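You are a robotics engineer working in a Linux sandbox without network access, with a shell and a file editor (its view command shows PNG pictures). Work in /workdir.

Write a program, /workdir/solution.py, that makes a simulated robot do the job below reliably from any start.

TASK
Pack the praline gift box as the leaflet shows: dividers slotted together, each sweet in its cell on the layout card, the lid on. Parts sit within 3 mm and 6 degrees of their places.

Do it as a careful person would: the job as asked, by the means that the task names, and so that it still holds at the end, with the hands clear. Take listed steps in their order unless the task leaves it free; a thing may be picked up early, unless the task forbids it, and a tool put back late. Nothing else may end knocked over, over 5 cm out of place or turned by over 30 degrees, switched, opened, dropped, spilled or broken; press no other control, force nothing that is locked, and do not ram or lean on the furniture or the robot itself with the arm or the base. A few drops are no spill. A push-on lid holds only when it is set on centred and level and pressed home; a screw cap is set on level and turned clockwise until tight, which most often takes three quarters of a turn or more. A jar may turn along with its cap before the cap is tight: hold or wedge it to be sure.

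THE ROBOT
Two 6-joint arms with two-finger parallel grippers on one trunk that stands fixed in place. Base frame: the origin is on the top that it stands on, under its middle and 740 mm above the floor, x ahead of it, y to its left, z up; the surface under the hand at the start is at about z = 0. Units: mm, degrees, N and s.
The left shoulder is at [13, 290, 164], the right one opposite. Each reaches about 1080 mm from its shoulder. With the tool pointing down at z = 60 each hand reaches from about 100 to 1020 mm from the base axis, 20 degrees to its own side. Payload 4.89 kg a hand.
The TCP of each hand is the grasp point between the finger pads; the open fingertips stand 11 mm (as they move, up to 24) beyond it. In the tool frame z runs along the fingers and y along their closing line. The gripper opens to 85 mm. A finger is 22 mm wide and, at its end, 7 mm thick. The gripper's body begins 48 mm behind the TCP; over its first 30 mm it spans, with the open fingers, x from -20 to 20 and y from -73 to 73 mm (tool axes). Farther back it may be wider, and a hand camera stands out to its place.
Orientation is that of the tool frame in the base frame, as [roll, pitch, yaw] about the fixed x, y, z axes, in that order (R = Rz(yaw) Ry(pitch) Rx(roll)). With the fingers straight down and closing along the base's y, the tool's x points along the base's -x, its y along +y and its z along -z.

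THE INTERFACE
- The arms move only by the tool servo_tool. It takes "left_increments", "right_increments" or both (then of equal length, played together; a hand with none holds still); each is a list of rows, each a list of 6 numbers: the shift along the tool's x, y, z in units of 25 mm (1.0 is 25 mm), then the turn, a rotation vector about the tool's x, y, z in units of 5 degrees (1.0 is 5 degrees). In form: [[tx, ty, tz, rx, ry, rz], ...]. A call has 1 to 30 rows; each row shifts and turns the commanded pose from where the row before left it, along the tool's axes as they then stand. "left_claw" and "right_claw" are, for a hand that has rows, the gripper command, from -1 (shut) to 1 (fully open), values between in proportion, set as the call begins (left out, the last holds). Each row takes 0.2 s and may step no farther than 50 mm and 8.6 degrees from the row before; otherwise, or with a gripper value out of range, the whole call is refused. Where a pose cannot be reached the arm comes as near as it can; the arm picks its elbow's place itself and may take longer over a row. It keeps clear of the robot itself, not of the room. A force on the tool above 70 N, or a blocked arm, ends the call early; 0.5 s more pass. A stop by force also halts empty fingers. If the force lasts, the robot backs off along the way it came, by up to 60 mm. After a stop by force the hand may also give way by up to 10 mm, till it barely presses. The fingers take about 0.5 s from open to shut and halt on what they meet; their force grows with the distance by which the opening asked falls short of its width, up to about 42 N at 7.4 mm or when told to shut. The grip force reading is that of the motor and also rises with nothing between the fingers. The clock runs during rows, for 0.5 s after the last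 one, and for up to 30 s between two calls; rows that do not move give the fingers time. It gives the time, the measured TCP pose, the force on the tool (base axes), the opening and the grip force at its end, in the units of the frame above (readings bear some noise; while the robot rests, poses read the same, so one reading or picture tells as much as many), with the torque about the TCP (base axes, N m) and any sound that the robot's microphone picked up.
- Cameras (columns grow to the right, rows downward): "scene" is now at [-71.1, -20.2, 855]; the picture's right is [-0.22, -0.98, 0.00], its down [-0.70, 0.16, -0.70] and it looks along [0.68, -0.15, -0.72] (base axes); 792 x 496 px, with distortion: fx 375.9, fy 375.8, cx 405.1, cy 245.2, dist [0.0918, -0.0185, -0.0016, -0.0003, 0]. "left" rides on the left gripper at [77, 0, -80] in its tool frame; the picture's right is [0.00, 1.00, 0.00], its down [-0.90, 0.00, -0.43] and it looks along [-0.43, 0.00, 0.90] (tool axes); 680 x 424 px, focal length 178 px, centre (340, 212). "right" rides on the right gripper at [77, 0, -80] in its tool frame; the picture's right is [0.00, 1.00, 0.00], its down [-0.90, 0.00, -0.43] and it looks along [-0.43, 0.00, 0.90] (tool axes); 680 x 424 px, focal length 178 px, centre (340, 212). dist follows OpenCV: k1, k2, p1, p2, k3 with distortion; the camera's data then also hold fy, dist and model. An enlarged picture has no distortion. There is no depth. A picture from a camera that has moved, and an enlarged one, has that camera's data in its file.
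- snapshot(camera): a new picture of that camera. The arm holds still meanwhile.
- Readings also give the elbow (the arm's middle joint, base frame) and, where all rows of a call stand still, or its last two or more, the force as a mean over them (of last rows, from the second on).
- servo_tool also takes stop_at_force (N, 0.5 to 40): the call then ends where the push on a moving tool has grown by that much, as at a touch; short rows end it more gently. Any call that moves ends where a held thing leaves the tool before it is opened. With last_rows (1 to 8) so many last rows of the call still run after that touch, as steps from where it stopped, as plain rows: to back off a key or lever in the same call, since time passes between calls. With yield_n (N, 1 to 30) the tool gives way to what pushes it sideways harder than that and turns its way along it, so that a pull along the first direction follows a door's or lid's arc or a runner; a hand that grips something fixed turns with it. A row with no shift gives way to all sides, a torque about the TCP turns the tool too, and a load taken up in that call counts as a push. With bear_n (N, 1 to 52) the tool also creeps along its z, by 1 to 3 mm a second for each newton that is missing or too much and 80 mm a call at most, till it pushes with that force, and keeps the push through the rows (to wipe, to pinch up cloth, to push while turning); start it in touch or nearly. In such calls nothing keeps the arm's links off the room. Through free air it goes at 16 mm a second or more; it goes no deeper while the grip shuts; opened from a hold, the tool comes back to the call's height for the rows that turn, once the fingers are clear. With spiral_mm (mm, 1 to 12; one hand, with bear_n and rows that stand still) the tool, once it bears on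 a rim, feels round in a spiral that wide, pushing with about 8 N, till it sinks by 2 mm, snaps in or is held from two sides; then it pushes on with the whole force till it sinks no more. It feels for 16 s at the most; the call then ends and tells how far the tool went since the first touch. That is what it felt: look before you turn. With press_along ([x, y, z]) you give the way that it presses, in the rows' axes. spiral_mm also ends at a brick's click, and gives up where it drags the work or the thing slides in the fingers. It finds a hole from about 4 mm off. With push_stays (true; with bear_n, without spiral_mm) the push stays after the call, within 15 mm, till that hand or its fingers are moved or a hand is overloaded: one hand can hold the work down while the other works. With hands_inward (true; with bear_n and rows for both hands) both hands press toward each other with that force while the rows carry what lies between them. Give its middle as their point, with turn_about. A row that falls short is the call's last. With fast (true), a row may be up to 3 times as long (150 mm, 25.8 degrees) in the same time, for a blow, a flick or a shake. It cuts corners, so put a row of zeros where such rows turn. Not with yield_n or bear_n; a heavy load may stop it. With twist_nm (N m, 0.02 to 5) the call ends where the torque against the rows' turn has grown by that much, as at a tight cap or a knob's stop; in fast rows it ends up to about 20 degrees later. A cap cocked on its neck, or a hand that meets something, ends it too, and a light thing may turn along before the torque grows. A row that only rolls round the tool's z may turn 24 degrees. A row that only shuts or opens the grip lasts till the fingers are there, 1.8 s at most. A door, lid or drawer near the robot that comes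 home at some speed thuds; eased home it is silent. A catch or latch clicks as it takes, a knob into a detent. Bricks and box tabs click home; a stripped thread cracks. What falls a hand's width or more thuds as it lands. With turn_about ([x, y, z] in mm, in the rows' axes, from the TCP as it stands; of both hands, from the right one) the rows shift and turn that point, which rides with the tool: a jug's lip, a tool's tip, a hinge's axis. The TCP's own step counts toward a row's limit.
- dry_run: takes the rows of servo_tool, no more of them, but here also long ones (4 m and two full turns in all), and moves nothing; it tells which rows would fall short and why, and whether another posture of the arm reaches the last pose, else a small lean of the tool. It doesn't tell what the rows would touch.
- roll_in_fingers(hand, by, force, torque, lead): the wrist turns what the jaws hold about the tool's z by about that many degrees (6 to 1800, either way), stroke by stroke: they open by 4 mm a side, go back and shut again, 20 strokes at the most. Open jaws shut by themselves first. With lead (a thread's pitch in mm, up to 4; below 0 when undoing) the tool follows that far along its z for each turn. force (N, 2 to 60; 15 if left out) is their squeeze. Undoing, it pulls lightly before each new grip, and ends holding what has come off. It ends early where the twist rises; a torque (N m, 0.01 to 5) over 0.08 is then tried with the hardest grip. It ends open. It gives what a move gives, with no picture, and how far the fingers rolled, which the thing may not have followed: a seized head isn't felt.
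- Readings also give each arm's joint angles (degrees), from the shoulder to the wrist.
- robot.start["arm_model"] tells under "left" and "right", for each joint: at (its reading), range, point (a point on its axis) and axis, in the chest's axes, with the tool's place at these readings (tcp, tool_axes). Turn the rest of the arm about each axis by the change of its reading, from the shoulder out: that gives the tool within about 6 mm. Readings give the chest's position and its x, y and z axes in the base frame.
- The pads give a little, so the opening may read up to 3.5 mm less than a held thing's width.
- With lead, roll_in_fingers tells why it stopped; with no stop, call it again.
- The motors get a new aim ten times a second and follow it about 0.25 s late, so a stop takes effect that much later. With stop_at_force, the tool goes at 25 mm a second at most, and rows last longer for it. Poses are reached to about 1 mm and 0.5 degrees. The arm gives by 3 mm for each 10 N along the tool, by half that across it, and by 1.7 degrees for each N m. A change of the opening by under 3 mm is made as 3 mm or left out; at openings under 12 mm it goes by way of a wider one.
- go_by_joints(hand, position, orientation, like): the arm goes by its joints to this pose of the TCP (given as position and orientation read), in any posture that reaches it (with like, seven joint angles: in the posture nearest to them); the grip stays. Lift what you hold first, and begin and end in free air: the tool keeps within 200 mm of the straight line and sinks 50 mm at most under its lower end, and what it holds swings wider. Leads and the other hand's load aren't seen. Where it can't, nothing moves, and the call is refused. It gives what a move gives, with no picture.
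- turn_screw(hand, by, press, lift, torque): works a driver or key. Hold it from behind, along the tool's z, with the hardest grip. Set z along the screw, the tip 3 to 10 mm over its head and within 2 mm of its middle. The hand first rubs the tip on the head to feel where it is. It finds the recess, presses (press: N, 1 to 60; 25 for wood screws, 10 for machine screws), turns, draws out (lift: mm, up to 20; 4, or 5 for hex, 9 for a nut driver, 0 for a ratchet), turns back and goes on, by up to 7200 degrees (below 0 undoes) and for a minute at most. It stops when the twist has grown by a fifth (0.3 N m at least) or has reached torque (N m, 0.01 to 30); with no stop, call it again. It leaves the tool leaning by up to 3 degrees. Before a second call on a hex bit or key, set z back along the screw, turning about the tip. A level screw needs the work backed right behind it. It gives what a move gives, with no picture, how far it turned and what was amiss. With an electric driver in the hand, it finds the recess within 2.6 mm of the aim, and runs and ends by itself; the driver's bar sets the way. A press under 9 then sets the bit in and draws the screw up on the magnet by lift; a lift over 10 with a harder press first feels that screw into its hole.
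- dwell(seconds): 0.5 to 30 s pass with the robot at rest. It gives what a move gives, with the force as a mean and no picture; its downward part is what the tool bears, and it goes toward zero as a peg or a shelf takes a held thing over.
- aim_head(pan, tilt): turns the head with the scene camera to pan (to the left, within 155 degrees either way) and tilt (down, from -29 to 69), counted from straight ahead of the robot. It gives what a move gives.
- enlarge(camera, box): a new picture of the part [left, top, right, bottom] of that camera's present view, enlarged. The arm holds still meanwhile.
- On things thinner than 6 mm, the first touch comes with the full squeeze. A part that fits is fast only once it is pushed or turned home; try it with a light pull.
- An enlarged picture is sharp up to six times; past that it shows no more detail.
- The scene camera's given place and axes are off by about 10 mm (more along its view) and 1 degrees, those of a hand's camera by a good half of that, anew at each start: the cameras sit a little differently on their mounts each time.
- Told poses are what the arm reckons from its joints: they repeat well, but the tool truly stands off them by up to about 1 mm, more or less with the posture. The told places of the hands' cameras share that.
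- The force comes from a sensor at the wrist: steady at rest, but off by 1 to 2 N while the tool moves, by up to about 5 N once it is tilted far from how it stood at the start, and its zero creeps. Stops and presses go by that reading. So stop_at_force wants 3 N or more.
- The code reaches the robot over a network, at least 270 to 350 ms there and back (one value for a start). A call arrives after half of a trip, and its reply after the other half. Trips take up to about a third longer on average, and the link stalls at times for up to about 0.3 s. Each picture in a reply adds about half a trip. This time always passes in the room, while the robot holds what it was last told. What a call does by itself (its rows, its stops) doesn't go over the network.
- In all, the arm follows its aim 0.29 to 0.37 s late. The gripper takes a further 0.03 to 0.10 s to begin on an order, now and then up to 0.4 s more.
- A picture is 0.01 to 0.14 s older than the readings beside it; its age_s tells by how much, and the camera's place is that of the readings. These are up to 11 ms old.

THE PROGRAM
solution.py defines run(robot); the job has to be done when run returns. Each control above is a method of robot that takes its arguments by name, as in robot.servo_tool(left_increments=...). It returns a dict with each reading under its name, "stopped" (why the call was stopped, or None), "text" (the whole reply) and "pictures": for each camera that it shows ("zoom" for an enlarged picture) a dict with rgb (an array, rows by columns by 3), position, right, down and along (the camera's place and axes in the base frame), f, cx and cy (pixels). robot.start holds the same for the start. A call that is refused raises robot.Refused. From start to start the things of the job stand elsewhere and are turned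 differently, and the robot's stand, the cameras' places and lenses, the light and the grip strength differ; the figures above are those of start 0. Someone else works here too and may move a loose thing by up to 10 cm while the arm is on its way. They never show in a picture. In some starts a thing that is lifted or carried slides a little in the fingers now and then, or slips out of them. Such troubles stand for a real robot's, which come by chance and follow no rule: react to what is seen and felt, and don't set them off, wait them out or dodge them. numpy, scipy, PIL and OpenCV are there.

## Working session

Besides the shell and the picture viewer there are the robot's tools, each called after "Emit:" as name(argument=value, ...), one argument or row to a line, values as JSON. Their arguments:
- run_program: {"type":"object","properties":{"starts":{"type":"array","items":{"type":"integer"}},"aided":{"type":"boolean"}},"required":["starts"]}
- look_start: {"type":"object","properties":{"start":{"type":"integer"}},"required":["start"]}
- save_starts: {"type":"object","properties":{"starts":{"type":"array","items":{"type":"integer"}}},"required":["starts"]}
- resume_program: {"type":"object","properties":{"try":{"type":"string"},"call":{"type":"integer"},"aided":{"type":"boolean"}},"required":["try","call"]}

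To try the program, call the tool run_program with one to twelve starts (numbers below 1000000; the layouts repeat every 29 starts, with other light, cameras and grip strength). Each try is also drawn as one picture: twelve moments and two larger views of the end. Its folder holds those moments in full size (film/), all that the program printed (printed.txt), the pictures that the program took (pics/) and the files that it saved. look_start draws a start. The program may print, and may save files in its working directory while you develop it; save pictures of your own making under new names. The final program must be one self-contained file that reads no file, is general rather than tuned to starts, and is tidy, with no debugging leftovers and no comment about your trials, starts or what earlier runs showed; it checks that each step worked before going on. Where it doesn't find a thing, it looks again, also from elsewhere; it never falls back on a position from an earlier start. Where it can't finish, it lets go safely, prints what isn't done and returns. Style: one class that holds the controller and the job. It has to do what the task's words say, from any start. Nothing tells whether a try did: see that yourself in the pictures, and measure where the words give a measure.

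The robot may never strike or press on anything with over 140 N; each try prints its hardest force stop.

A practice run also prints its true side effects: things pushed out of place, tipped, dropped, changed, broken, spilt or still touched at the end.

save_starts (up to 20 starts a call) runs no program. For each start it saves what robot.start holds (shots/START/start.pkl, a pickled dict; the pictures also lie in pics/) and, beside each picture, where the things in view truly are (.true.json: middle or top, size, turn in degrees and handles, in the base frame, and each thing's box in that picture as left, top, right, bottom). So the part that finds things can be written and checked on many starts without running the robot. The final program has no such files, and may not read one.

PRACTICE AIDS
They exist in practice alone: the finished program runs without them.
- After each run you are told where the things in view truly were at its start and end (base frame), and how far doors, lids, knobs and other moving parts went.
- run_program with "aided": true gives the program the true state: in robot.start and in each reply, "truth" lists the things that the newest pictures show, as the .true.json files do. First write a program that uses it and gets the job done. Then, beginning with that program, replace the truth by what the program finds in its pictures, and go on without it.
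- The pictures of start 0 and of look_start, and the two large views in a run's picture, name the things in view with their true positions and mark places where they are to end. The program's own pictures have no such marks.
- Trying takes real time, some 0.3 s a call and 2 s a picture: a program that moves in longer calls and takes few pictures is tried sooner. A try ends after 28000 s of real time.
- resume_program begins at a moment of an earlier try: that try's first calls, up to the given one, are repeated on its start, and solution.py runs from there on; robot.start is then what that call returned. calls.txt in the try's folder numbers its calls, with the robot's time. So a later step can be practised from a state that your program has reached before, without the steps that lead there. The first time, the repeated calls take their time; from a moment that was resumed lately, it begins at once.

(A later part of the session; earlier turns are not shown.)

```bash
cd /workdir; cat src/a_geom.py src/c_models.py
```

```text
"""Packs the praline gift box: dividers, sweets and lid, by one arm and its hand camera.

Lengths are in mm, angles in degrees, forces in N. A pose is a 4 x 4 matrix in the base frame;
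a thing's own frame lies in the middle of its foot, with x along its length.
"""
from itertools import product
from types import SimpleNamespace as Bag

import cv2
import numpy as np
from numpy.linalg import inv, norm
from scipy.ndimage import uniform_filter1d
from scipy.optimize import linear_sum_assignment
from scipy.spatial import ConvexHull, KDTree
from scipy.spatial.transform import Rotation

# ---------------------------------------------------------------- geometry

UP = np.array([0., 0., 1.])
X, Y, Z, ROLL, PITCH, YAW = np.eye(6)


def turn(vector):
    return Rotation.from_rotvec(vector, degrees=True).as_matrix()


def frame(position=(0, 0, 0), rotation=np.eye(3)):
    pose = np.eye(4)
    pose[:3, :3], pose[:3, 3] = rotation, position
    return pose


def flat(x, y, z, yaw=0):
    return frame((x, y, z), turn([0, 0, yaw]))


def raised(pose, height):
    return frame(height * UP) @ pose


def twist(six):
    """The pose made of a shift and a rotation vector."""
    return frame(six[:3], turn(six[3:]))


def offset(start, end):
    """Shift and rotation vector that lead from one pose to another, in the first one's axes."""
    step = inv(start) @ end
    return np.r_[step[:3, 3], Rotation.from_matrix(step[:3, :3]).as_rotvec(degrees=True)]


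def apply(pose, points):
    return np.asarray(points, float) @ pose[:3, :3].T + pose[:3, 3]


def unit(vectors):
    return vectors / np.maximum(norm(vectors, axis=-1, keepdims=True), 1e-9)


def dot(a, b):
    return (a * b).sum(-1)


def wrap(angle, period=360):
    return (angle + period / 2) % period - period / 2


def bearing(vector):
    return np.degrees(np.arctan2(vector[1], vector[0]))


def yaw_of(pose):
    return bearing(pose[:, 0])


def slant(pose):
    return np.degrees(np.arccos(np.clip(pose[2, 2], -1, 1)))


def level(pose):
    return flat(*pose[:3, 3], yaw_of(pose))


# ---------------------------------------------------------------- the arm

SIDES = {'left': -1, 'right': 1}
UPPER_ARM, FOREARM, WRIST_OFFSET, WRIST_LINK, TOOL_LENGTH = 425, 392, 134, 100, 242
LEAST_SPAN = 155        # from shoulder to wrist, with the elbow folded
LEAST_RADIUS = 205      # from the shoulder's axis to the gripper
FINGERTIP = 23.8        # how far the nearly shut fingers reach beyond the TCP
PAD_HALF_WIDTH = 11
FULL_GAP = 85
LEANS = (-35, 60)       # how far the tool can lean right over the table, with its camera low and high
POINT_DOWN = frame(rotation=np.diag([1., -1., -1.]))
CAMERA = frame((77, 0, -80), turn([0, -25.43, 0]) @ turn([0, 0, 90]))       # in the tool frame, as designed


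def shoulder(hand):
    return np.array([60., -420. * SIDES[hand], 164.])


def hold(x, y, z, yaw, tilt=0):
    """The tool pose with its fingertips over (x, y) and their lowest edge at the height z."""
    tips = flat(x, y, z + PAD_HALF_WIDTH * abs(np.sin(np.radians(tilt))), yaw)
    return tips @ POINT_DOWN @ frame(rotation=turn([0, tilt, 0])) @ frame((0, 0, -FINGERTIP))


def press(yaw, tilt):
    """The tool pose that leans out along the yaw, with the lowest edge of its fingertips in the origin."""
    return flat(0, 0, 0, yaw) @ POINT_DOWN @ frame(rotation=turn([0, tilt, 0])) @ frame((PAD_HALF_WIDTH, 0, -FINGERTIP))


def posture(hand, poses):
    """Joint centres, heading and wrist roll of the arm, elbow up, for an array of tool poses."""
    base, tool = shoulder(hand), poses[:, :3, 2]
    flange = poses[:, :3, 3] - TOOL_LENGTH * tool
    x, y = (flange - base)[:, :2].T
    radius = np.hypot(x, y)
    heading = np.arctan2(y, x) - SIDES[hand] * np.arcsin(np.minimum(WRIST_OFFSET / radius, 1))
    ahead = np.c_[np.cos(heading), np.sin(heading), 0 * heading]
    across = np.cross(UP, ahead)
    link = unit(np.cross(tool, across))
    wrist = flange - WRIST_LINK * link
    far, high = dot(wrist - base, ahead), wrist[:, 2] - base[2]
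    span = np.hypot(far, high)
    bend = (UPPER_ARM ** 2 + span ** 2 - FOREARM ** 2) / (2 * UPPER_ARM * span)
    pitch = (np.arctan2(high, far) + np.arccos(bend.clip(-1, 1)))[:, None]
    back = -poses[:, :3, 0]
    roll = np.degrees(np.arctan2(dot(np.cross(link, back), tool), dot(link, back)))
    slack = np.min([UPPER_ARM + FOREARM - 8 - span, span - LEAST_SPAN, radius - WRIST_OFFSET - 40,
                    norm((poses[:, :3, 3] - 60 * tool - base)[:, :2], axis=1) - LEAST_RADIUS,
                    3 * (170 - abs(roll)), 300 * (0.88 - abs(dot(tool, across)))], axis=0)
    return Bag(base=base + 0 * wrist, elbow=base + UPPER_ARM * (np.cos(pitch) * ahead + np.sin(pitch) * UP),
               wrist=wrist, flange=flange, link=link, inward=SIDES[hand] * across,
               heading=np.degrees(heading), roll=roll, slack=slack)


def limbs(hand, poses):
    """Centres and radii of balls that make up the arm at each tool pose, from the shoulder out."""
    arm = posture(hand, poses)
    inward, forearm_end = arm.inward, arm.wrist - WRIST_OFFSET * arm.inward

    def tool(x, y, z):
        return poses[:, :3] @ np.array([x, y, z, 1.])

    cones = [*[(arm.base + k * inward, arm.elbow + k * inward, 58, 58, 20) for k in (175, 85)],
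             *[(arm.elbow + k * inward, forearm_end + k * inward, 56, 42, 18) for k in (-15, 50)],
             (forearm_end - 20 * inward, arm.wrist, 47, 47, 8),
             (arm.wrist - 20 * arm.link, arm.flange, 47, 47, 7),
             (tool(0, 0, -TOOL_LENGTH - 20), tool(0, 0, -105), 47, 42, 8),
             (tool(0, -52, -45), tool(0, 52, -45), 24, 24, 8),
             (tool(30, 0, -100), tool(75, 0, -90), 24, 24, 4)]
    return (np.hstack([np.linspace(start, end, count, axis=1) for start, end, _, _, count in cones]),
            np.hstack([np.linspace(*cone[2:]) for cone in cones]))


def upper_arm(hand, pose):
    """Points round the upper arm, as far off as the robot keeps its other arm."""
    centres, radii = limbs(hand, pose[None])
    around = (radii[0] + 15) * unit(np.array(list(product((-1, 0, 1), repeat=3))))
    return np.vstack([centre + around for centre in centres[0, :20:2]])


def clearance(hand, poses, obstacles):
    """For each tool pose, the room that the arm keeps from its limits, itself, the table and the obstacle points."""
    poses = np.array(poses)
    centres, radii = limbs(hand, poses)
    distances = np.minimum(KDTree(obstacles).query(centres, distance_upper_bound=110)[0], centres[..., 2] - 10)
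    to_itself = norm(centres[:, -12:, None] - centres[:, None, :20], axis=3).min((1, 2)) - radii[0] - radii[-1] - 15
    return np.min([(distances - radii).min(1), to_itself, posture(hand, poses).slack], axis=0)


def fingers(gap, margin=0):
    """Points that fill the open fingers and a margin beside them, in the tool frame."""
    x, y, z, side = np.meshgrid(np.linspace(-1, 1, 11), np.linspace(0, 1, 6), np.arange(0, 40, 4), (-1, 1))
    outside = gap / 2 + y * (np.where(z < 7, 7, 13) + margin)
    return np.c_[x.ravel() * (PAD_HALF_WIDTH + margin), (side * outside).ravel(), FINGERTIP - z.ravel()]


def fingertips(pose):
    """The height of the fingers' lowest edge."""
    return apply(pose, [(x, 0, FINGERTIP) for x in (-PAD_HALF_WIDTH, PAD_HALF_WIDTH)])[:, 2].min()


def sweep(hand, start, end, pace):
    """Tool poses along the straight way, turning the way round that the wrist allows."""
    leans, yaws = [], []
    for pose in (start, end):
        lean = unit(np.cross(-UP, pose[:3, 2])) * np.degrees(np.arccos(min(-pose[2, 2], 1)))
        leans.append(lean)
        yaws.append(yaw_of(turn(-lean) @ pose[:3, :3]))
    arm = posture(hand, np.array([start, end]))
    rough = wrap(arm.heading[1] - arm.heading[0]) - (arm.roll[1] - arm.roll[0])
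    spin, tip = rough + wrap(yaws[1] - yaws[0] - rough), leans[1] - leans[0]
    shift = end[:3, 3] - start[:3, 3]
    count = int(np.ceil(max(norm(shift) / pace, (abs(spin) + norm(tip)) / 8, 1) - 1e-6))
    return [frame(start[:3, 3] + k * shift, turn(leans[0] + k * tip)) @ flat(0, 0, 0, yaws[0] + k * spin) @ POINT_DOWN
            for k in np.arange(1, count + 1) / count]


# ---------------------------------------------------------------- the things of the job

MARBLE, PAPER, CREAM, SHADED = (.53, .51, .49), (.53, .54, .56), (.73, .68, .59), (.52, .48, .41)
TAN, ORANGE, GOLD, FOIL = (.65, .57, .45), (.58, .34, .2), (.68, .55, .27), (.44, .33, .09)
WINE, SLATE, BROWN, DARK = (.26, .14, .19), (.23, .23, .24), (.37, .25, .18), (.18, .13, .11)
PINK, GREEN, BLUE = (.7, .36, .44), (.44, .53, .27), (.28, .34, .59)

MAT_TOP, BOARD_TOP, RACK_SLOT, RACK_TOP = 2, 3, 5, 12   # over the table
FLOOR, DIVIDER_TOP = 4, 24                              # over the box's foot
GUIDES, CROSSINGS = (18, -24), (-21, 21)                # where long and short dividers stand in the box
LID_HALF, LID_TOP = np.array([68.35, 65.35]), 33
LID_TRAIL = 130                                         # the less, the faster a pulled lid swings round
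SHORT_MIDDLE, BAR_ROW = 13.5, -43.6
CELLS = [(x, y) for y in (39, -3) for x in (-42, 0, 42)]
SHEET = frame(rotation=turn([60, 0, 0]))                # the leaflet and the card lean back
DISCS = [(x, y, 1) for y in (148, 87) for x in (-66.7, 0, 66.7)]
LAYOUT = {'dark praline': DARK, 'white praline': CREAM, 'raspberry praline': PINK,
          'pistachio praline': GREEN, 'foiled praline': GOLD, 'blueberry praline': BLUE}
DOME = [(11.3, 0), (13, 2), (13.5, 9), (13.5, 13), (12.8, 17), (11, 21), (8, 23.6), (3, 25)]
DRUM = [(12.2, 0), (13.5, 1.4), (13.5, 22.6), (12.2, 24)]


class Thing(Bag):
    __eq__ = object.__eq__


def thing_of(name, parts, ground, period, step, foot=0, margin=6, trim=(), marks=(), sure=0.72, key=None,
             standpoints=(0,), leans=range(-20, 21, 10), soft=False, **more):
    """A thing not yet found, which looks alike every period degrees and is searched for on a grid of this step.

    The edges of its parts are measured; its trim has no sharp shape and only helps to recognise it.
    Its key parts tell which way round it stands.
    """
    looks = [*parts, *trim]
    rims = [np.linspace(start, end, int(norm(end - start) / 10) + 2)
            for part in looks for start, end in part.edges if norm(end - start) > 15]
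    body = np.vstack([*rims, skin(looks, ground, 0, 120)[0]])
    return Thing(name=name, parts=parts, looks=looks, key=key, ground=ground, period=period, step=step, foot=foot,
                 marks=np.vstack([marks_of(looks, ground, margin), *marks]), sure=sure, pose=None, fallen=False,
                 standpoints=standpoints, leans=leans, soft=soft, patches=surface(looks),
                 core=surface(parts[:1] if soft else parts).points,
                 body=body, radius=norm(body[:, :2], axis=1).max(), height=body[:, 2].max(), **more)


def grips_of(thing):
    """The ways to hold a thing, as rows of x, height, yaw and lean, and as tool poses in its frame."""
    options = np.array([(*grip, lean) for grip in thing.grips for lean in thing.leans])
    return options, np.array([hold(x, 0, *more) for x, *more in options])


def closing_axes(thing):
    """The directions in a thing's frame along which the fingers may squeeze it, each with its width that way."""
    across = [(turn([0, 0, yaw])[:, 1], thing.width) for yaw in sorted({yaw for _, _, yaw in thing.grips})]
    return across + [(side * UP, np.ptp(thing.core[:, 2])) for side in (-1, 1) if thing.soft]


def bite(thing, in_hand, margin=0):
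    """The share of a thing that lies between the pads, and by how much it is narrower there than at its widest."""
    x, y, z = apply(in_hand, thing.core).T
    between = (abs(x) < PAD_HALF_WIDTH - margin) & (z < FINGERTIP - margin)
    return Bag(share=between.mean(), narrowing=np.ptp(y) - (np.ptp(y[between]) if between.any() else 0))


def stances(thing, in_hand):
    """Tool poses in which the held thing stands on the origin, ranked by how much is left to do to get it upright.

    A divider that is upside down is stood aslant, so that it falls flat.
    """
    axis = in_hand[:3, 2 if abs(in_hand[1, 2]) < 0.7 else 0]
    found = []
    for lean in wrap(bearing([-axis[2], axis[0]]) + np.arange(0, 360, 90)):
        tool = hold(0, 0, 0, 0, np.clip(lean, *LEANS))
        _, y, z = (tool @ in_hand)[2, :3]
        rank, askew = 1 - z + 0.5 * abs(y), abs(lean - np.clip(lean, *LEANS))
        if not thing.soft and z < 0.5:
            tool, askew = frame(rotation=turn([25, 0, 0])) @ tool, askew if z < -0.5 else 90
        points = apply(tool @ in_hand, thing.core)
        if askew <= (15 if np.ptp(points[:, 2]) < 70 else 0):
            foot = np.r_[points[:, :2].mean(0), points[:, 2].min()]
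            found.append(Bag(rank=rank + askew / 100, tool=frame(-foot) @ tool))
    return sorted(found, key=lambda stance: stance.rank)


def rounded(length, width, top, radius, colour):
    corners = [(sx * (length / 2 - radius + radius * inset * np.cos(a)),
                sy * (width / 2 - radius + radius * inset * np.sin(a)), z)
               for sx, sy, a in product((-1, 1), (-1, 1), np.radians([0, 45, 90]))
               for inset, rise in ((0.1, 0), (0.7, 0.3 * radius), (1, radius)) for z in (rise, top - rise)]
    return solid(corners, colour)


def bead(colour):
    return lathe([(4.9, 23.5), (4.8, 24.4), (4, 25.4), (2.2, 26)], colour, 10)


def ring(radius, top, colour, inner_colour):
    return [lathe([(r, top - 0.6), (r, top + 0.01 * k)], tint, 16)
            for k, (r, tint) in enumerate([(radius, colour), (radius - 1.5, inner_colour)])]


def the_mat():
    parts = [slab(219, 198, MAT_TOP - 0.1, ORANGE), slab(199, 178, MAT_TOP, TAN)]
    return thing_of('mat', parts, MARBLE, 180, 5, margin=12, sure=0.5)


def the_box():
    parts = [slab(138, 132, FLOOR - 0.1, WINE), slab(127, 121, FLOOR, SHADED, 2)]
    guides = []
    for side in (-1, 1):
        parts += [block((-65, 65), (59 * side, 62 * side), (2, 18), CREAM),
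                  block((62 * side, 65 * side), (-60, 60), (2, 18), CREAM)]
        guides += [block((58 * side, 63 * side), (y + 1.4 * k, y + 4.4 * k), (2, 17), GOLD)
                   for y in GUIDES for k in (-1, 1)]
    return thing_of('box', parts + guides, TAN, 180, 3, MAT_TOP, sure=0.5, key=guides, standpoints=(-45, 45),
                    rim=np.array([63.5, 60.5, 18]))


def the_rack():
    return thing_of('rack', [slab(145, 170, RACK_TOP, SLATE)], MARBLE, 180, 5, margin=12)


def the_board():
    return thing_of('board', [slab(170, 200, BOARD_TOP, TAN)], MARBLE, 180, 5)


def divider(long, place):
    """Long dividers have their notches up, short ones down and towards one end."""
    half, notches = (61.5, CROSSINGS) if long else (45, [y - SHORT_MIDDLE for y in GUIDES[::-1]])
    back, middle, bevel, mouth = (0, 10, 18, 20) if long else (20, 10, 2, 0)
    parts = [block((-half, half), (-1, 1), (back, middle), GOLD)]
    for start, end in zip([-half - 1.35, *notches], [*notches, half + 1.35]):
        teeth = [(x, y, z) for z, gap in (((back + middle) / 2, 1.35), (bevel, 1.35), (mouth, 2.45)) for y in (-1, 1)
                 for x in (start + (gap if start > -half else 1.35), end - (gap if end < half else 1.35))]
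        parts.append(solid(teeth, GOLD))
    holes = [block((x - 1.35, x + 1.35), (-1.1, 1.1), (6, 10), DARK) for x in notches]
    grips = [0] if long else [np.mean(notches), np.mean(notches) + 42]
    tips = [(side * x, 0, 19) for side in (-1, 1) for x in half + np.linspace(-14, 14, 40)]
    return thing_of(('long' if long else 'short') + ' divider', parts, SLATE, 180, 1.5, RACK_SLOT, 5, (), tips, 0.55,
                    place=place, symmetry=180 if long else 360, key=None if long else holes, width=2,
                    standpoints=(-75, 75), grips=[(x, 10, yaw) for x in grips for yaw in (0, 180)])


def sweet(name, parts, symmetry, width, grip_height, grip_yaws=range(0, 360, 30)):
    """A sweet; a round one has no symmetry angle."""
    return thing_of(name, parts, TAN, symmetry or 1, 2, BOARD_TOP, 8, sure=0.62, place=None, symmetry=symmetry,
                    width=width, soft=True, standpoints=(-45, 45),
                    grips=[(0, grip_height, yaw) for yaw in grip_yaws])


def the_pralines():
    return [sweet('raspberry praline', [lathe(DOME, PINK)], None, 27, 10),
            sweet('pistachio praline', [lathe(DRUM, GREEN), *ring(7.7, 24.5, DARK, GREEN)], None, 27, 13),
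            sweet('blueberry praline', [lathe(DRUM, BLUE, 8), bead(CREAM)], 45, 27, 13, np.arange(22.5, 360, 45)),
            sweet('dark praline', [lathe(DOME, DARK), *ring(8.9, 23.8, BROWN, DARK)], None, 27, 10),
            sweet('foiled praline', [lathe(DOME, FOIL)], None, 27, 10),
            sweet('white praline', [rounded(23, 23, 23.8, 2.7, CREAM), bead(DARK)], 90, 23, 13, range(0, 360, 90))]


def the_bar():
    stripes = [part for x in range(-40, 41, 10)
               for part in moved(flat(x, 0, 0, -22), [slab(1.6, 15.6, 24.4, CREAM, 23)])]
    return sweet('marzipan bar', [rounded(99.6, 19.4, 23.8, 3.3, BROWN), *stripes], 180, 20.4, 13, (0, 180))


def the_lid():
    parts = [slab(*2 * LID_HALF, LID_TOP, WINE), slab(137, 16, 33.15, GOLD), slab(16, 131, 33.15, GOLD)]
    bow = [rounded(68, 19, 50, 4, (.58, .45, .19))]
    return thing_of('lid', parts, MARBLE, 180, 4, margin=12, trim=bow, place=flat(0, 0, FLOOR), symmetry=180,
                    width=20, standpoints=(-60, 60), leans=range(-45, 46, 5),
                    grips=[(x, 36, yaw) for x in (0, -13, 13, -25, 25) for yaw in (0, 180)])


def sheet(name, width, height, prints):
    """A leaning sheet with its frame in the middle of its lower edge, and dark patches printed on it."""
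    parts = [block((-width / 2, width / 2), (0, height), (-2, 0), PAPER)]
    parts += [block((x - a, x + a), (y - b, y + b), (0, 0.1 + 0.01 * k), colour)
              for k, (x, y, a, b, colour) in enumerate(prints)]
    return thing_of(name, moved(SHEET, parts), MARBLE, 360, 6, margin=0, sure=0.65)


def the_leaflet():
    lids = [(136, 46, 34, 34, WINE), (0, 52, 34, 31, WINE), (-134, 42, 22, 20, WINE), (130, 128, 22, 6, DARK)]
    ribbons = [(136, 46, 34, 4, GOLD), (136, 46, 4, 34, GOLD), (0, 56, 34, 4, GOLD), (0, 52, 4, 31, GOLD)]
    return sheet('leaflet', 420, 306, lids + ribbons)


def the_card():
    discs = [(x, y, 16, 16, colour) for (x, y, _), colour in zip(DISCS, LAYOUT.values())]
    return sheet('layout card', 220, 206, [(0, 30, 80, 13, BROWN), (0, 188, 95, 6, (.34, .34, .35)), *discs])


def gripper(gap):
    """What the fingers hide from the hand camera at this opening, in the tool frame."""
    tip, parts = FINGERTIP - 13 * (max(gap - 20, 0) / 65) ** 2, []
    for side in (-1, 1):
        pad, knuckle = side * (gap / 2 + np.array([-0.5, 9])), side * (gap / 2 + np.array([0, 17]))
        parts += [block((-12, 12), pad, (tip - 40, tip + 1), UNKNOWN),
                  solid([*product((-15, 15), knuckle, [tip - 8]), *product((-22, 22), (0, 75 * side), [-60])], UNKNOWN)]
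    return parts
```

```bash
cd /workdir; cat src/b_fallen.py; cat dev/drop2.py; cat dev/mkres.py; cat dev/ed.py
```

```text
# ---------------------------------------------------------------- finding a thing that lies anyhow

FLIPS = turn([(0, 0, 0), (90, 0, 0), (180, 0, 0), (270, 0, 0), (0, 90, 0), (0, 180, 0), (0, 270, 0), (0, 0, 180)])
SHADE_SPREAD = np.array([0.4, 0.12, 0.12], np.float32)


def relief(bodies, centre, reach, table):
    """A function that tells how high the table and the bodies stand at and right beside given points."""
    axis, eye = np.arange(-reach, reach, 1.), centre + 1e6 * UP
    rays = np.stack(np.meshgrid(axis, axis, -1e6, indexing='ij'), -1).reshape(-1, 3)
    heights = np.maximum(eye[2] - 1e6 * cast(eye, rays, bodies, MARBLE).depth, table).reshape(len(axis), -1)
    heights = cv2.dilate(heights, np.ones((2, 2)))

    def height(points):
        cells = np.ceil(points[..., :2] - centre[:2] + reach).astype(int).clip(0, len(axis) - 1)
        return heights[cells[..., 0], cells[..., 1]]

    return height


def surface(parts, count=2500):
    """Evenly spread patches of a thing's outside, in random order, with their points, normals, areas and shades."""
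    corners = np.vstack([part.points for part in parts])
    low, size = corners.min(0), np.ptp(corners, axis=0)
    cells = np.ceil(size / np.sqrt(2 * size @ np.roll(size, 1) / count))
    grid = low + (np.array(list(np.ndindex(*cells.astype(int)))) + 0.5) * size / cells
    rows = []
    for k, side in product(range(3), (-1, 1)):
        eye = 1e5 * side * np.eye(3)[k]
        rays = grid[grid[:, k] == grid[0, k]] - eye
        met = cast(eye, rays, [(parts, np.eye(4))], UNKNOWN)
        points, areas = eye + rays * met.depth.clip(0, 2)[:, None], abs(met.normal[:, k]) * size.prod() / size[k]
        rows.append(np.c_[points, met.normal, areas / len(rays), shades(0.9 * met.colour)][met.depth < 2])
    rows = np.random.default_rng(0).permutation(np.vstack(rows)).astype(np.float32)
    return Bag(points=rows[:, :3], normals=rows[:, 3:6], areas=rows[:, 6], shades=rows[:, 7:], middle=low + size / 2)


def mismatch(difference):
    return np.log1p(dot(difference / SHADE_SPREAD, difference / SHADE_SPREAD))


def weigh(view, others):
    """Notes for each pixel its shade, how badly the other things explain that, and how far off they lie."""
    seen = cv2.resize(view.shades, view.size // 2, interpolation=cv2.INTER_AREA)
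    pixels = 2 * np.stack(np.meshgrid(*map(np.arange, view.size // 2)), -1).reshape(-1, 2) + 0.5
    rays = np.c_[(pixels - view.centre) / view.focal, np.ones(len(pixels))] @ view.pose[:3, :3].T
    met = cast(view.pose[:3, 3], rays, [*others, *view.fingers], MARBLE)
    difference = seen - shades(met.lit).reshape(seen.shape)
    tint = np.nanmedian(difference, axis=(0, 1))
    difference = np.nan_to_num(difference - tint)
    difference[..., 0] = np.maximum(difference[..., 0], 0.5 * difference[..., 0])       # shadows count for less
    view.evidence = np.dstack([seen - tint, mismatch(difference)]).astype(np.float32)
    view.depths = met.depth.clip(0, 1e4).reshape(seen.shape[:2]).astype(np.float32)


def gain(views, patches, poses, count):
    """How much better the thing at each pose explains the views than its absence does, judged by so many patches."""
    points, normals = np.insert(patches.points[:count], 3, 1, axis=1).T, patches.normals[:count].T
    total = 0
    for view in views:
        local = (inv(view.pose) @ poses)[:, :3].astype(np.float32)
        x, y, z = np.moveaxis(local @ points, 1, 0)
        nx, ny, nz = np.moveaxis(local[..., :3] @ normals, 1, 0)
        facing = (-(x * nx + y * ny + z * nz) / np.sqrt(x * x + y * y + z * z)).clip(0)
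        pixels = np.stack([x / z, y / z], -1) * view.focal + view.centre
        seen = sample(view.evidence, pixels / 2 - 0.25)
        shown = inside(view, pixels) & (z < sample(view.depths, pixels / 2 - 0.25) + 1.5)
        better = np.tanh(seen[..., 3] - mismatch(seen[..., :3] - patches.shades[:count]))
        total += (better * facing * shown) @ patches.areas[:count]
    return 4 * total / len(views) / patches.areas[:count].sum()


def sunk(points, poses, height):
    """How far each point lies under the relief, at each pose."""
    points = points @ poses[:, :3, :3].transpose(0, 2, 1) + poses[:, None, :3, 3]
    return height(points) - points[..., 2]


def widened(points, margin):
    """The points, and copies of them shifted sideways by up to the margin."""
    shifts = [turn([0, 0, yaw]) @ [share * margin, 0, 0] for yaw in range(0, 360, 45) for share in (0.5, 1)]
    return np.vstack([points, *(points + shift for shift in shifts)])


def about(point, rotations, shifts=0):
    """Poses that turn round the point and then shift."""
    poses = np.tile(np.eye(4), (len(rotations), 1, 1))
    poses[:, :3, :3], poses[:, :3, 3] = rotations, point + shifts - rotations @ point
    return poses


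def refine(views, thing, poses, height, step, count):
    """Moves each pose by random steps that explain the views better and keep it out of other things; best first."""
    patches, random = thing.patches, np.random.default_rng(count)
    spread = patches.points.std(0)
    strides = step * np.r_[(spread / spread.mean()) ** 0.3, np.degrees((spread @ spread - spread ** 2) ** -0.5)]
    for _ in range(6):
        steps = strides * random.normal(size=(24, 6)) * np.r_[0, random.uniform(0.2, 1, 23)][:, None]
        trials = (poses[:, None] @ about(patches.middle, turn(steps[:, 3:]), steps[:, :3])).reshape(-1, 4, 4)
        buried = sunk(patches.points[:count], trials, height) - (0.5 if thing.soft else 7)
        scores = (gain(views, patches, trials, count) - buried.clip(0, 1).mean(1)).reshape(len(poses), -1)
        poses = trials.reshape(len(poses), -1, 4, 4)[np.arange(len(poses)), scores.argmax(1)]
    order = np.argsort(-scores.max(1))
    return poses[order], scores.max(1)[order]


def search_anyhow(views, thing, centre, reach, others, height):
    """The pose, at any slant, at which the thing explains most of what the other things leave unexplained."""
    patches, random = thing.patches, np.random.default_rng(0)
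    for view in views:
        weigh(view, others)
    spread = patches.points.std(0)
    angles = random.uniform(-180, 180, (20000, 3)) * [1, (spread[2] / spread[0]) ** 0.7, 1]
    places = centre + random.uniform(-reach, reach, angles.shape)
    poses = about(patches.middle, Rotation.from_euler('xyz', angles, degrees=True).as_matrix(), places - patches.middle)
    poses[:, 2, 3] += np.percentile(sunk(patches.points[:60], poses, height), 90, axis=1)
    poses = np.insert(poses[np.argsort(-gain(views, patches, poses, 60))], 0, thing.pose, axis=0)
    for keep, step, count in ((60, 4, 150), (20, 2.5, 300), (6, 1.5, 900)):
        poses, scores = refine(views, thing, poses[:keep], height, step, count)
    return Bag(pose=poses[0], likeness=scores[0])


def way_round(views, thing, pose, others, height):
    """Of the flips of a thing that was found anyhow, the one that its colours and edges bear out best."""
    poses = pose @ about(thing.patches.middle, FLIPS)
    for step, count in ((2, 400), (1, 900), (0.5, 2500)):
        poses, scores = refine(views, thing, poses, height, step, count)
    moves, likely = np.eye(6)[:6 if thing.period > 1 else 5], scores > scores[0] - 0.25
    fits = [fit(views, thing.parts, pose, moves, None, others, MARBLE) for pose in poses[likely]]
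    votes = [np.hstack([0, *(borne_out(edges, each.pose) - 0.5 for edges in each.outlines)]) for each in fits]
    return fits[np.argmax(scores[likely] + np.array([each.sum() for each in votes]) / max(map(len, votes)))]

class Dev(Dev):
    def place(s, t):
        R = s.R = getattr(s, 'R', None) or np.random.default_rng(int(s.box.pose[0, 3] * 100))
        if getattr(t, 'tried', 0) or R.random() > 0.55:
            t.tried = 1; return super().place(t)
        t.tried = 1; a, b = (s.pose() @ t.in_hand)[:3, 3], s.goal(t)[:3, 3]; k = R.choice([0.4, 1])
        for _ in range(300):
            at = b + (a - b) * R.uniform(0, 1) ** 2 + R.uniform(-12, 12, 3)
            P = flat(*at, yaw_of(s.goal(t)) + R.uniform(-25, 25)) @ twist(k * np.r_[0, 0, 0, R.uniform(-30, 30), R.uniform(-40, 40) * (0.3 if t.radius > 30 else 1), 0]) @ inv(t.in_hand)
            P = raised(P, s.headroom([P]) + R.uniform(0, 8) - s.underside(P))
            if clearance(s.hand, [P], s.obstacles())[0] > 15 and s.way_to(P).room > 5: break
        s.travel(P); s.grip(t.width + 14); s.grip(t.width + 14); s.say('NOTE DROP'); raise Trouble('left the tool')
    def pack(s, t):
        try: super().pack(t)
        except Trouble as e:
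            s.say('NOTE FAILED', e); print('FAILED', e)
            if t in s.dividers or t is s.lid: raise
"""mkres.py RUN PIC  -> dev/res.py (append to a dev build), prints the call to resume at"""
import sys
from off import *
run,k=sys.argv[1],int(sys.argv[2]); p,v,L=restore(run,k)
pool=[p.mat,p.box,p.rack,p.leaflet,p.card,*p.to_pack,p.board]
order=[p.dividers[0].name]
cur=L[k-1]['cur']; seq=[*p.dividers,*[[q for q in p.pralines if q.name==n][0] for n in LAYOUT],p.bar,p.lid]
packed=[pool.index(t) for t in seq[:-1] if p.boxed(t) and t is not p.held and norm(offset(p.goal(t),t.pose)[:3])<3]
held=None
if L[k-1]['held'] is not None:
    held=[t for t in seq if t.name==cur and pool.index(t) not in packed][0]; held=pool.index(held)
S=dict(hand=p.hand,mount=p.mount.tolist(),table=float(p.table),poses=[t.pose.tolist() for t in pool],packed=packed,held=held,in_hand=None if held is None else L[k-1]['held'].tolist())
open('/workdir/dev/res.py','w').write('\nS='+repr(S)+'''
class Dev(Dev):
    def survey(s):
        pool=[s.mat,s.box,s.rack,s.leaflet,s.card,*s.to_pack,s.board]
        for t,P in zip(pool,S['poses']): t.pose=np.array(P)
        s.mount,s.table=np.array(S['mount']),S['table']; s.packed=[pool[i] for i in S['packed']]; s.skip=list(s.packed)
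        s.pralines=[[q for q in s.pralines if q.name==n][0] for n in LAYOUT]
        for t,c in zip(s.pralines,CELLS): t.place=flat(*c,FLOOR)
        s.to_pack=[*s.dividers,*s.pralines,s.bar,s.lid]
        s.state=s.robot.dwell(seconds=0.5); s.hand=S['hand']; s.robot.start=dict(s.state,pictures=s.robot.r.snapshot(camera=s.hand)['pictures'])
        idle='left' if s.hand=='right' else 'right'; s.use(idle); s.idle_arm=upper_arm(idle,s.pose()); s.use(S['hand'])
        s.look(s.points([s.box]))
        if S['held'] is not None:
            t=s.held=pool[S['held']]; t.in_hand=np.array(S['in_hand']); t.home=t.pose; s.cur=t.name
            try: s.place(t)
            except Trouble as e: print(e); s.let_go()
    def pack(s,t):
        if t in s.skip: s.skip.remove(t)
        else: super().pack(t)
''')
print('resume call',L[k-1]['n'],'packed',len(packed),'held',held)
F='/workdir/src/b_fallen.py'; V='/workdir/src/b_vision.py'; J='/workdir/src/d_job.py'; D='/workdir/src/z_dev.py'; G='/workdir/src/a_geom.py'; M='/workdir/src/c_models.py'
def sub(f,a,b):
    s=open(f).read(); assert s.count(a)==1,(f,a,s.count(a)); open(f,'w').write(s.replace(a,b))
def between(f,a,b,new):
    s=open(f).read(); assert s.count(a)==1,(a,s.count(a)); i=s.index(a); j=s.index(b,i+1); open(f,'w').write(s[:i]+new+s[j:])
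```

```bash
cd /workdir; cat src/z_dev.py; cat dev/sum.py; ls; ls runs 2>/dev/null | tail -3
```

```text
# ================================================================ dev harness
import pickle, time, traceback
np.set_printoptions(precision=2, suppress=True, linewidth=200)
ALIAS = {'box': 'gift box', 'lid': 'ribboned lid', 'leaflet': 'praline leaflet'}
_fit = fit
LAST = {}


def fit(*a, **k):
    r = _fit(*a, **k); LAST['fit'] = r; LAST.setdefault('all', []).append(r); return r


_search = search


def search(*a, **k):
    r = _search(*a, **k); LAST['search'] = r[0]; return r


_anyhow = search_anyhow


def search_anyhow(v, th, c, r, *a):
    f = _anyhow(v, th, c, r, *a); LAST['dev'].say('anyhow', len(v), r, f'{f.likeness:.2f}', apply(f.pose, th.patches.middle).round()); return f


class Spy:
    def __init__(s, robot, dev): s.r, s.d, s.start, s.Refused, s.n = robot, dev, robot.start, robot.Refused, 0
    def __getattr__(s, name):
        def call(**k):
            r = getattr(s.r, name)(**k); s.n += 1; s.clock = r.get('clock', 0) or getattr(s, 'clock', 0)
            s.d.note(r)
            if r.get('stopped') and 'as much as was asked' not in r['stopped']: s.d.say('STOP', r['stopped'])
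            if name in ('snapshot', 'enlarge'):
                p = r['pictures']['zoom' if name == 'enlarge' else k['camera']]
                fr = [f.name for f in traceback.extract_stack()[:-1] if f.name not in ('look', 'picture', '<genexpr>', '<listcomp>')]
                s.d.log.append(dict(tag=fr[-1], stack=fr[-4:], n=s.n, pic=p, cam=k['camera'], hand=s.d.hand, pose=s.d.pose(), mount=s.d.mount, gap=s.d.reading('finger_gap'),
                                    truth=r.get('truth'), cur=s.d.cur, table=s.d.table, held=(s.d.held.in_hand if s.d.held else None), poses=[(t.name, t.pose.copy()) for t in s.d.known()], idx=[k for k, t in enumerate(s.d.dividers) if t is getattr(s.d, 'th', None)]))
            return r
        return call


class Dev(Packer):
    def __init__(s, robot):
        s.log, s.truth, s.cur, s.lines = [], {}, '', []
        super().__init__(Spy(robot, s)); s.note(robot.start)
    def say(s, *a): s.lines.append(f'[{s.robot.n} #{len(s.log)}] ' + ' '.join(map(str, a)))
    def note(s, r):
        T = r.get('truth') or []
        for n in set(t['name'] for t in T): s.truth[n] = [t for t in T if t['name'] == n]
    def err(s, th, pose=None):
        pose = th.pose if pose is None else pose
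        c = s.truth.get(ALIAS.get(th.name, th.name))
        if not c or pose is None: return ''
        def tp(t):
            P = flat(*t['centre'][:2], t['foot_top_z'][0], t['yaw'])
            return P @ frame((0, -t['size'][1] / 2, 0)) if th.height > 100 else P
        t = min(c, key=lambda t: norm(tp(t)[:2, 3] - pose[:2, 3])); e = offset(tp(t), pose); e[5] = wrap(e[5], getattr(th, 'symmetry', 360) or 1e-3)
        return f"err {e[[0, 1, 2, 5]].round(1)}" + (f" TILT {t['tilt']}" if t['tilt'] else '')
    def candidates(s, view, th, c, r, n):
        f = super().candidates(view, th, c, r, n); s.say('spot' if n > 3 else '  recog', th.name, '; '.join(f'{g.likeness:.2f} ' + s.err(th, g.pose) for g in f[:2 if n > 3 else 1])); return f
    def measure(s, th, views, *a, **k):
        before = th.pose; LAST['all'] = []; ok = super().measure(th, views, *a, **k); f = max([r for r in LAST['all'] if len(r.outlines) == len(views)] or [LAST['fit']], key=lambda r: r.support)
        s.say('measure', th.name, len(views), ok, f'{f.support:.2f}', 'moved', offset(before, f.pose)[[0, 1, 2, 5]].round(1), s.err(th, f.pose), f'slant {slant(f.pose):.1f}' if len(views) > 1 else ''); return ok
    def face(s, th, *a):
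        r = super().face(th, *a); s.say('face', th.name, np.array(r), s.err(th)); return r
    def calibrate(s):
        r = super().calibrate(); s.say('mount', offset(np.eye(4), s.mount), 'table', round(s.table, 2)); return r
    def plan_slide(s):
        a, b, p = super().plan_slide(); s.say('NOTE slide', (b - a)[:2, 3].round(), 'swing', round(yaw_of(p) - yaw_of(s.lid.pose))); return a, b, p
    def find_fallen(s, th):
        v = super().find_fallen(th); s.say('NOTE found', s.where(th), s.true(th)); return v
    def where(s, th): return f"{apply(inv(s.box.pose) @ th.pose, th.patches.middle).round()} slant {slant(th.pose):.0f}"
    def true(s, th):
        c = s.truth.get(th.name); m = apply(th.pose, th.patches.middle)
        if not c: return ''
        t = min(c, key=lambda t: norm(m - t['centre'])); return f"(true {t['tilt']} off {norm(m - t['centre']):.1f})"
    def plan_rescue(s, th):
        p = super().plan_rescue(th)
        s.say('NOTE rescue', *([] if not p else [f"lean {bearing([-p.tool[2, 2], p.tool[2, 0]]):.0f} open {p.opening:.0f} w {p.width:.1f} bite {bite(th, p.in_hand).share:.2f} worth {p.worth:.0f}"])); return p
    def take_by_edges(s, th): s.say('NOTE edges'); return super().take_by_edges(th)
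    def take_from_cell(s, th): s.say('NOTE cell'); return super().take_from_cell(th)
    def drag(s, a, b, f): s.say('NOTE drag', (b - a)[:2, 3].round()); return super().drag(a, b, f)
    def resting_place(s, th):
        T = super().resting_place(th)
        s.say('NOTE rest', *([] if T is None else [apply(inv(s.box.pose) @ T @ th.in_hand, th.patches.middle).round(), f"slant {slant(T @ th.in_hand):.0f} lean {bearing([-T[2, 2], T[2, 0]]):.0f}"])); return T
    def grip(s, gap):
        g0 = s.reading('finger_gap'); super().grip(gap)
        if gap < g0 and (gap < 1 or s.reading('grip_force') > 0.25): s.say('gap', round(gap, 1), '->', s.reading('finger_gap'), s.reading('grip_force'))
    def lower(s, depth, *a):
        d = super().lower(depth, *a); s.say('lower', round(depth, 1), '->', round(d, 1), s.reading('force')); return d
    def measure_held(s, view):
        th = s.held; b = th.in_hand; e0 = s.err(th, s.pose() @ b); super().measure_held(view); f = LAST['fit']
        d = f.pose @ b; d = np.r_[apply(inv(s.pose()), d[:3, 3]) - b[:3, 3], offset(s.pose(), f.pose)[3:]]
        s.say('inhand', s.reading('finger_gap'), s.reading('grip_force'), f'{f.support:.2f} slid', d.round(1), s.err(th, s.pose() @ th.in_hand))
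    def set_down(s, th, goal, *a):
        s.say('set_down off', offset(goal, s.pose() @ th.in_hand).round(1)); return super().set_down(th, goal, *a)
    def in_place(s, th):
        r = super().in_place(th); e = offset(s.goal(th), th.pose)[[0, 1, 2, 5]]; pass
        if norm(e[:2]) < 30: s.say('IN PLACE', th.name, r, e.round(1))
        return r
    def follow(s, poses, *a, **k):
        r = super().follow(poses, *a, **k)
        if r == 'the arm fell short': s.say('SHORT', offset(poses[-1], s.pose()).round(), s.reading('joint angles'), s.state['text'][:300].replace('\n', ' '))
        return r
    def let_go(s):
        e = traceback.format_exc().strip().split('\n')[-1]
        if 'NoneType: None' not in e: s.say('LET GO', e)
        super().let_go()
    def pack(s, th):
        s.cur = th.name; s.th = th; s.say('=====', th.name); super().pack(th)


def run(robot):
    d = LAST['dev'] = Dev(robot); t0 = time.time()
    try: d.run()
    finally:
        open('trace.txt', 'w').write('\n'.join(d.lines) + '\n')
        for l in d.log: l['pic'] = dict(l['pic'], rgb=None, png=cv2.imencode('.jpg', l['pic']['rgb'][..., ::-1], [1, 97, cv2.IMWRITE_JPEG_SAMPLING_FACTOR, cv2.IMWRITE_JPEG_SAMPLING_FACTOR_444])[1])
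        pickle.dump(d.log, open('log.pkl', 'wb')); print('calls', d.robot.n, 'pics', len(d.log), 'cpu', round(time.process_time()), 'wall', round(time.time() - t0))
import sys,glob,re
for d in sorted(glob.glob(f'/workdir/runs/{sys.argv[1]}*'),key=lambda d:int(d.split('start')[1])):
    try: T=open(d+'/trace.txt').read().split('\n')
    except Exception: print(d,'no trace'); continue
    o=[]
    for t in T:
        m=re.match(r'\[(\d+) #(\d+)\] (.*)',t)
        if not m: continue
        n,k,b=m.groups(); b=re.sub(r' +',' ',b).replace('[ ','[').replace(' ]',']').replace(' divider','D').replace(' praline','').replace('<run_path>.Trouble: ','').replace('; the commanded pose is now the measured one','')
        if b.startswith('====='): o.append('\n  '+b[6:11]+':')
        elif b.startswith('gap') and not b.startswith('gap 0'): o.append(b.split()[-1]+'N')
        elif b.startswith('IN PLACE'): o.append(('ok' if 'True' in b else f'NOT#{k}')+b[b.index('['):])
        elif b.startswith('STOP'): o.append(f'STOP@{n}#{k}('+('left' if 'left the tool' in b else b[5:60])+')')
        elif b.startswith('LET GO') and 'left the tool' not in b: o.append(f'LETGO@{n}#{k}({b[7:50]})')
        elif b.startswith('lower'):
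            w=b.split()
            if float(w[3])<float(w[1])-5: o.append(f'jam@{n}({w[1]}>{w[3]})')
        elif b.startswith('NOTE'): o.append(f'{b[5:]}@{n}#{k}')
    s=' '.join(o)
    print(d.split('/')[-1],s if len(sys.argv)>2 else '\n'.join(l for l in s.split('\n') if re.search('STOP|LETGO|NOT|jam|@',l)))
build.sh
dev
fallback_v1.py
pics
runs
shots
solution.py
src
start0
049_start60
049_start61
049_start64
```

```bash
cd /workdir; python3 dev/sum.py 049 | cut -c1-1800
```

```text
049_start60   longD: DROP@124#70 found [-16. 1. 13.] slant 91 (true 91 off 0.4)@142#78 NOT#78[-17.5 14.8 9.1 1.2] edges@142#78 drag [9. 16.]@144#79 found [-14. -1. 13.] slant 90 (true 91 off 0.6)@165#87 NOT#87[-14.9 13. 8.8 1.1] edges@165#87 drag [7. 13.]@167#88 jam@169(11>5.7) found [-13. -2. 13.] slant 90 (true 91 off 0.3)@187#96 NOT#96[-14.5 12.6 8.7 0.8] edges@187#96 drag [7. 13.]@189#97 jam@191(11>5.7) found [-13. -2. 13.] slant 91 (true 91 off 0.6)@210#105 NOT#105[-14.1 11.9 8.6 1.] edges@210#105 drag [7. 13.]@212#106 jam@214(11>5.6) found [-13. -2. 13.] slant 90 (true 91 off 0.5)@232#114 NOT#114[-13.9 11.6 8.8 0.7] edges@232#114 drag [7. 13.]@234#115 found [-12. -3. 13.] slant 90 (true 91 off 0.6)@255#123 NOT#123[-13.4 11. 8.7 0.9] edges@255#123 drag [6. 10.]@257#124 found [-12. -4. 13.] slant 90 (true 91 off 0.4)@277#132 NOT#132[-13.1 10.6 8.7 0.5] edges@277#132 drag [7. 13.]@279#133 found [-11. -4. 13.] slant 90 (true 91 off 0.9)@300#141 NOT#141[-12.6 9.9 8.6 0.7] edges@300#141 drag [6. 10.]@302#142 jam@304(11>5.6) found [-11. -4. 13.] slant 90 (true 91 off 0.3)@322#150 NOT#150[-12.4 9.7 8.8 0.4] edges@322#150 0.4N LETGO@329#151(the fingers missed the longD) found [-12. -10. 13.] slant 91 (true 91 off 0.7)@348#159 NOT#159[-12.9 4.2 8.8 0.2] edges@348#159 2.2N rest [106. -16. 16.]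 slant 0 lean 0@359#160 jam@362(16.1>10.1) found [106. -17. 10.] slant 0 (true 0 off 0.6)@380#168 FAILED the longD would not go into its place@394#171
049_start61   longD: DROP@81#49 found [-92. 41. 17.] slant 91 (true 91 off 0.5)@99#57 edges@99#57 0.6N LETGO@105#58(the fingers missed the longD) found [-92. 41. 16.] slant 91 (true 91 off 0.4)@124#66 edges@124#66 2.4N LETGO@132#67(the arm fell short) rest@132#67 jam@133(278.6>4.4) found [-58. 86. 12.] slant 102 (true 102 off 1.1)@155#75 edges@155#75 24.3N LETGO@163#76(the arm fell short) rest@163#76 jam@164(244.2>5.8) found [-33. 11. 14.] slant 93 (true 93 off 1.1)@184#83 edges@184#83 1.8N LETGO@192#84(the arm fell short) rest@192#84 jam@193(229.0>5.3) found [-6. 58. 19.] slant 101 (true 101 off 0.9)@212#92 edges@212#92 2.9N LETGO@221#93(the arm fell short) rest@221#93 jam@222(225.7>5.8) found [-76. 12. 15.] slant 86 (true 85 off 0.8)@239#99 edges@239#99 1.7N LETGO@247#100(the arm fell short) rest@247#100 jam@248(280.9>4.4) found [-53. 39. 17.] slant 103 (true 102 off 0.6)@268#108 edges@268#108 1.9N LETGO@278#109(the arm fell short) rest@278#109 jam@279(222.6>5.7) found [-12. 134. -1.] slant 89 (true 90 off 0.7)@300#116 edges@300#116 drag [-8. 4.]@302#117 found [-16. 129. -1.] slant 89 (true 90 off 1.1)@319#123 edges@319#123 drag [-3. 1.]@321#124 found [-16. 127. -1.] slant 89 (true 90 off 0.8)@338#130 edges@338#130 drag [-3. 1.]@340#131 found [-18. 125. -1.] slant 89 (true 90 off 0.5)@357#137 edges@357#137 drag [-2. 3.]@359#138 FAILED the longD would not go into its place@363#138
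049_start64   short: jam@164(26.3>16.4) jam@165(9.9>0.2) jam@169(25.9>16.8) ok[0.4 -0.3 0.1 0.1] 
  dark: 7.9N DROP@189#74 found [-45. 38. 17.] slant 88 (true 90 off 1.7)@240#98 NOT#98[-2.2 9.9 12.9 11.4] rescue lean -5 open 37 w 23.4 bite 0.23 worth -107@240#98 STOP@246#99(left) 0.5N LETGO@246#99(the fingers missed the dark) found [-44. 40. 17.] slant 92 (true 90 off 2.1)@264#107 NOT#107[-2.7 11.9 13.9 25.5] rescue lean 0 open 37 w 23.7 bite 0.25 worth -85@264#107 STOP@272#108(left) 0.9N LETGO@272#108(the fingers missed the dark) found [-47. 34. 18.] slant 148 (true 146 off 2.2)@290#116 NOT#116[2.1 0.5 24.3 0.1] rescue lean -30 open 42 w 26.5 bite 0.27 worth -88@290#116 0.8N LETGO@298#117(the fingers missed the dark) found [-49. 35. 18.] slant 145 (true 139 off 1.2)@339#136 NOT#136[-0.1 1.6 23.8 48.1] rescue lean -5 open 33 w 27.0 bite 0.37 worth -111@339#136 10.4N rest [-210. 53. 29.] slant 90 lean 60@347#137 jam@350(24.6>11.1) found [-210. 53. 24.] slant 88 (true 90 off 1.8)@371#145 rescue lean -25 open 39 w 27.0 bite 0.43 worth 13@371#145 4.3N rest [-239. 52. 29.] slant 3 lean 60@379#146 jam@381(27.1>14.5) found [-239. 52. 22.] slant 0 (true 2 off 2.1)@401#154 5.8N ok[-1.2 -1.5 -0.8 -0.] 
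  raspb: 8.0N DROP@462#169 found [84. 51. 13.] slant 0 (true 0 off 1.4)@480#177 8.6N ok[0.1 -0.6 0.5 0.] 
  marzi: 12.4N ok[0.4 -0.3 0.7 -0.4] ok[0. -0.7 -0.6 0.] ok[-0.4 0.8 -0.5 0.1] NOT#209[0.1 1.6 -0.2 -0.5] 
  short: ok[0.5 0. 0.1 -0.5] NOT#211[0.4 -1.6 -0. -0.5] 
  lid: DROP@609#216 ok[-0.3 0.1 0.3 -0.2]
```

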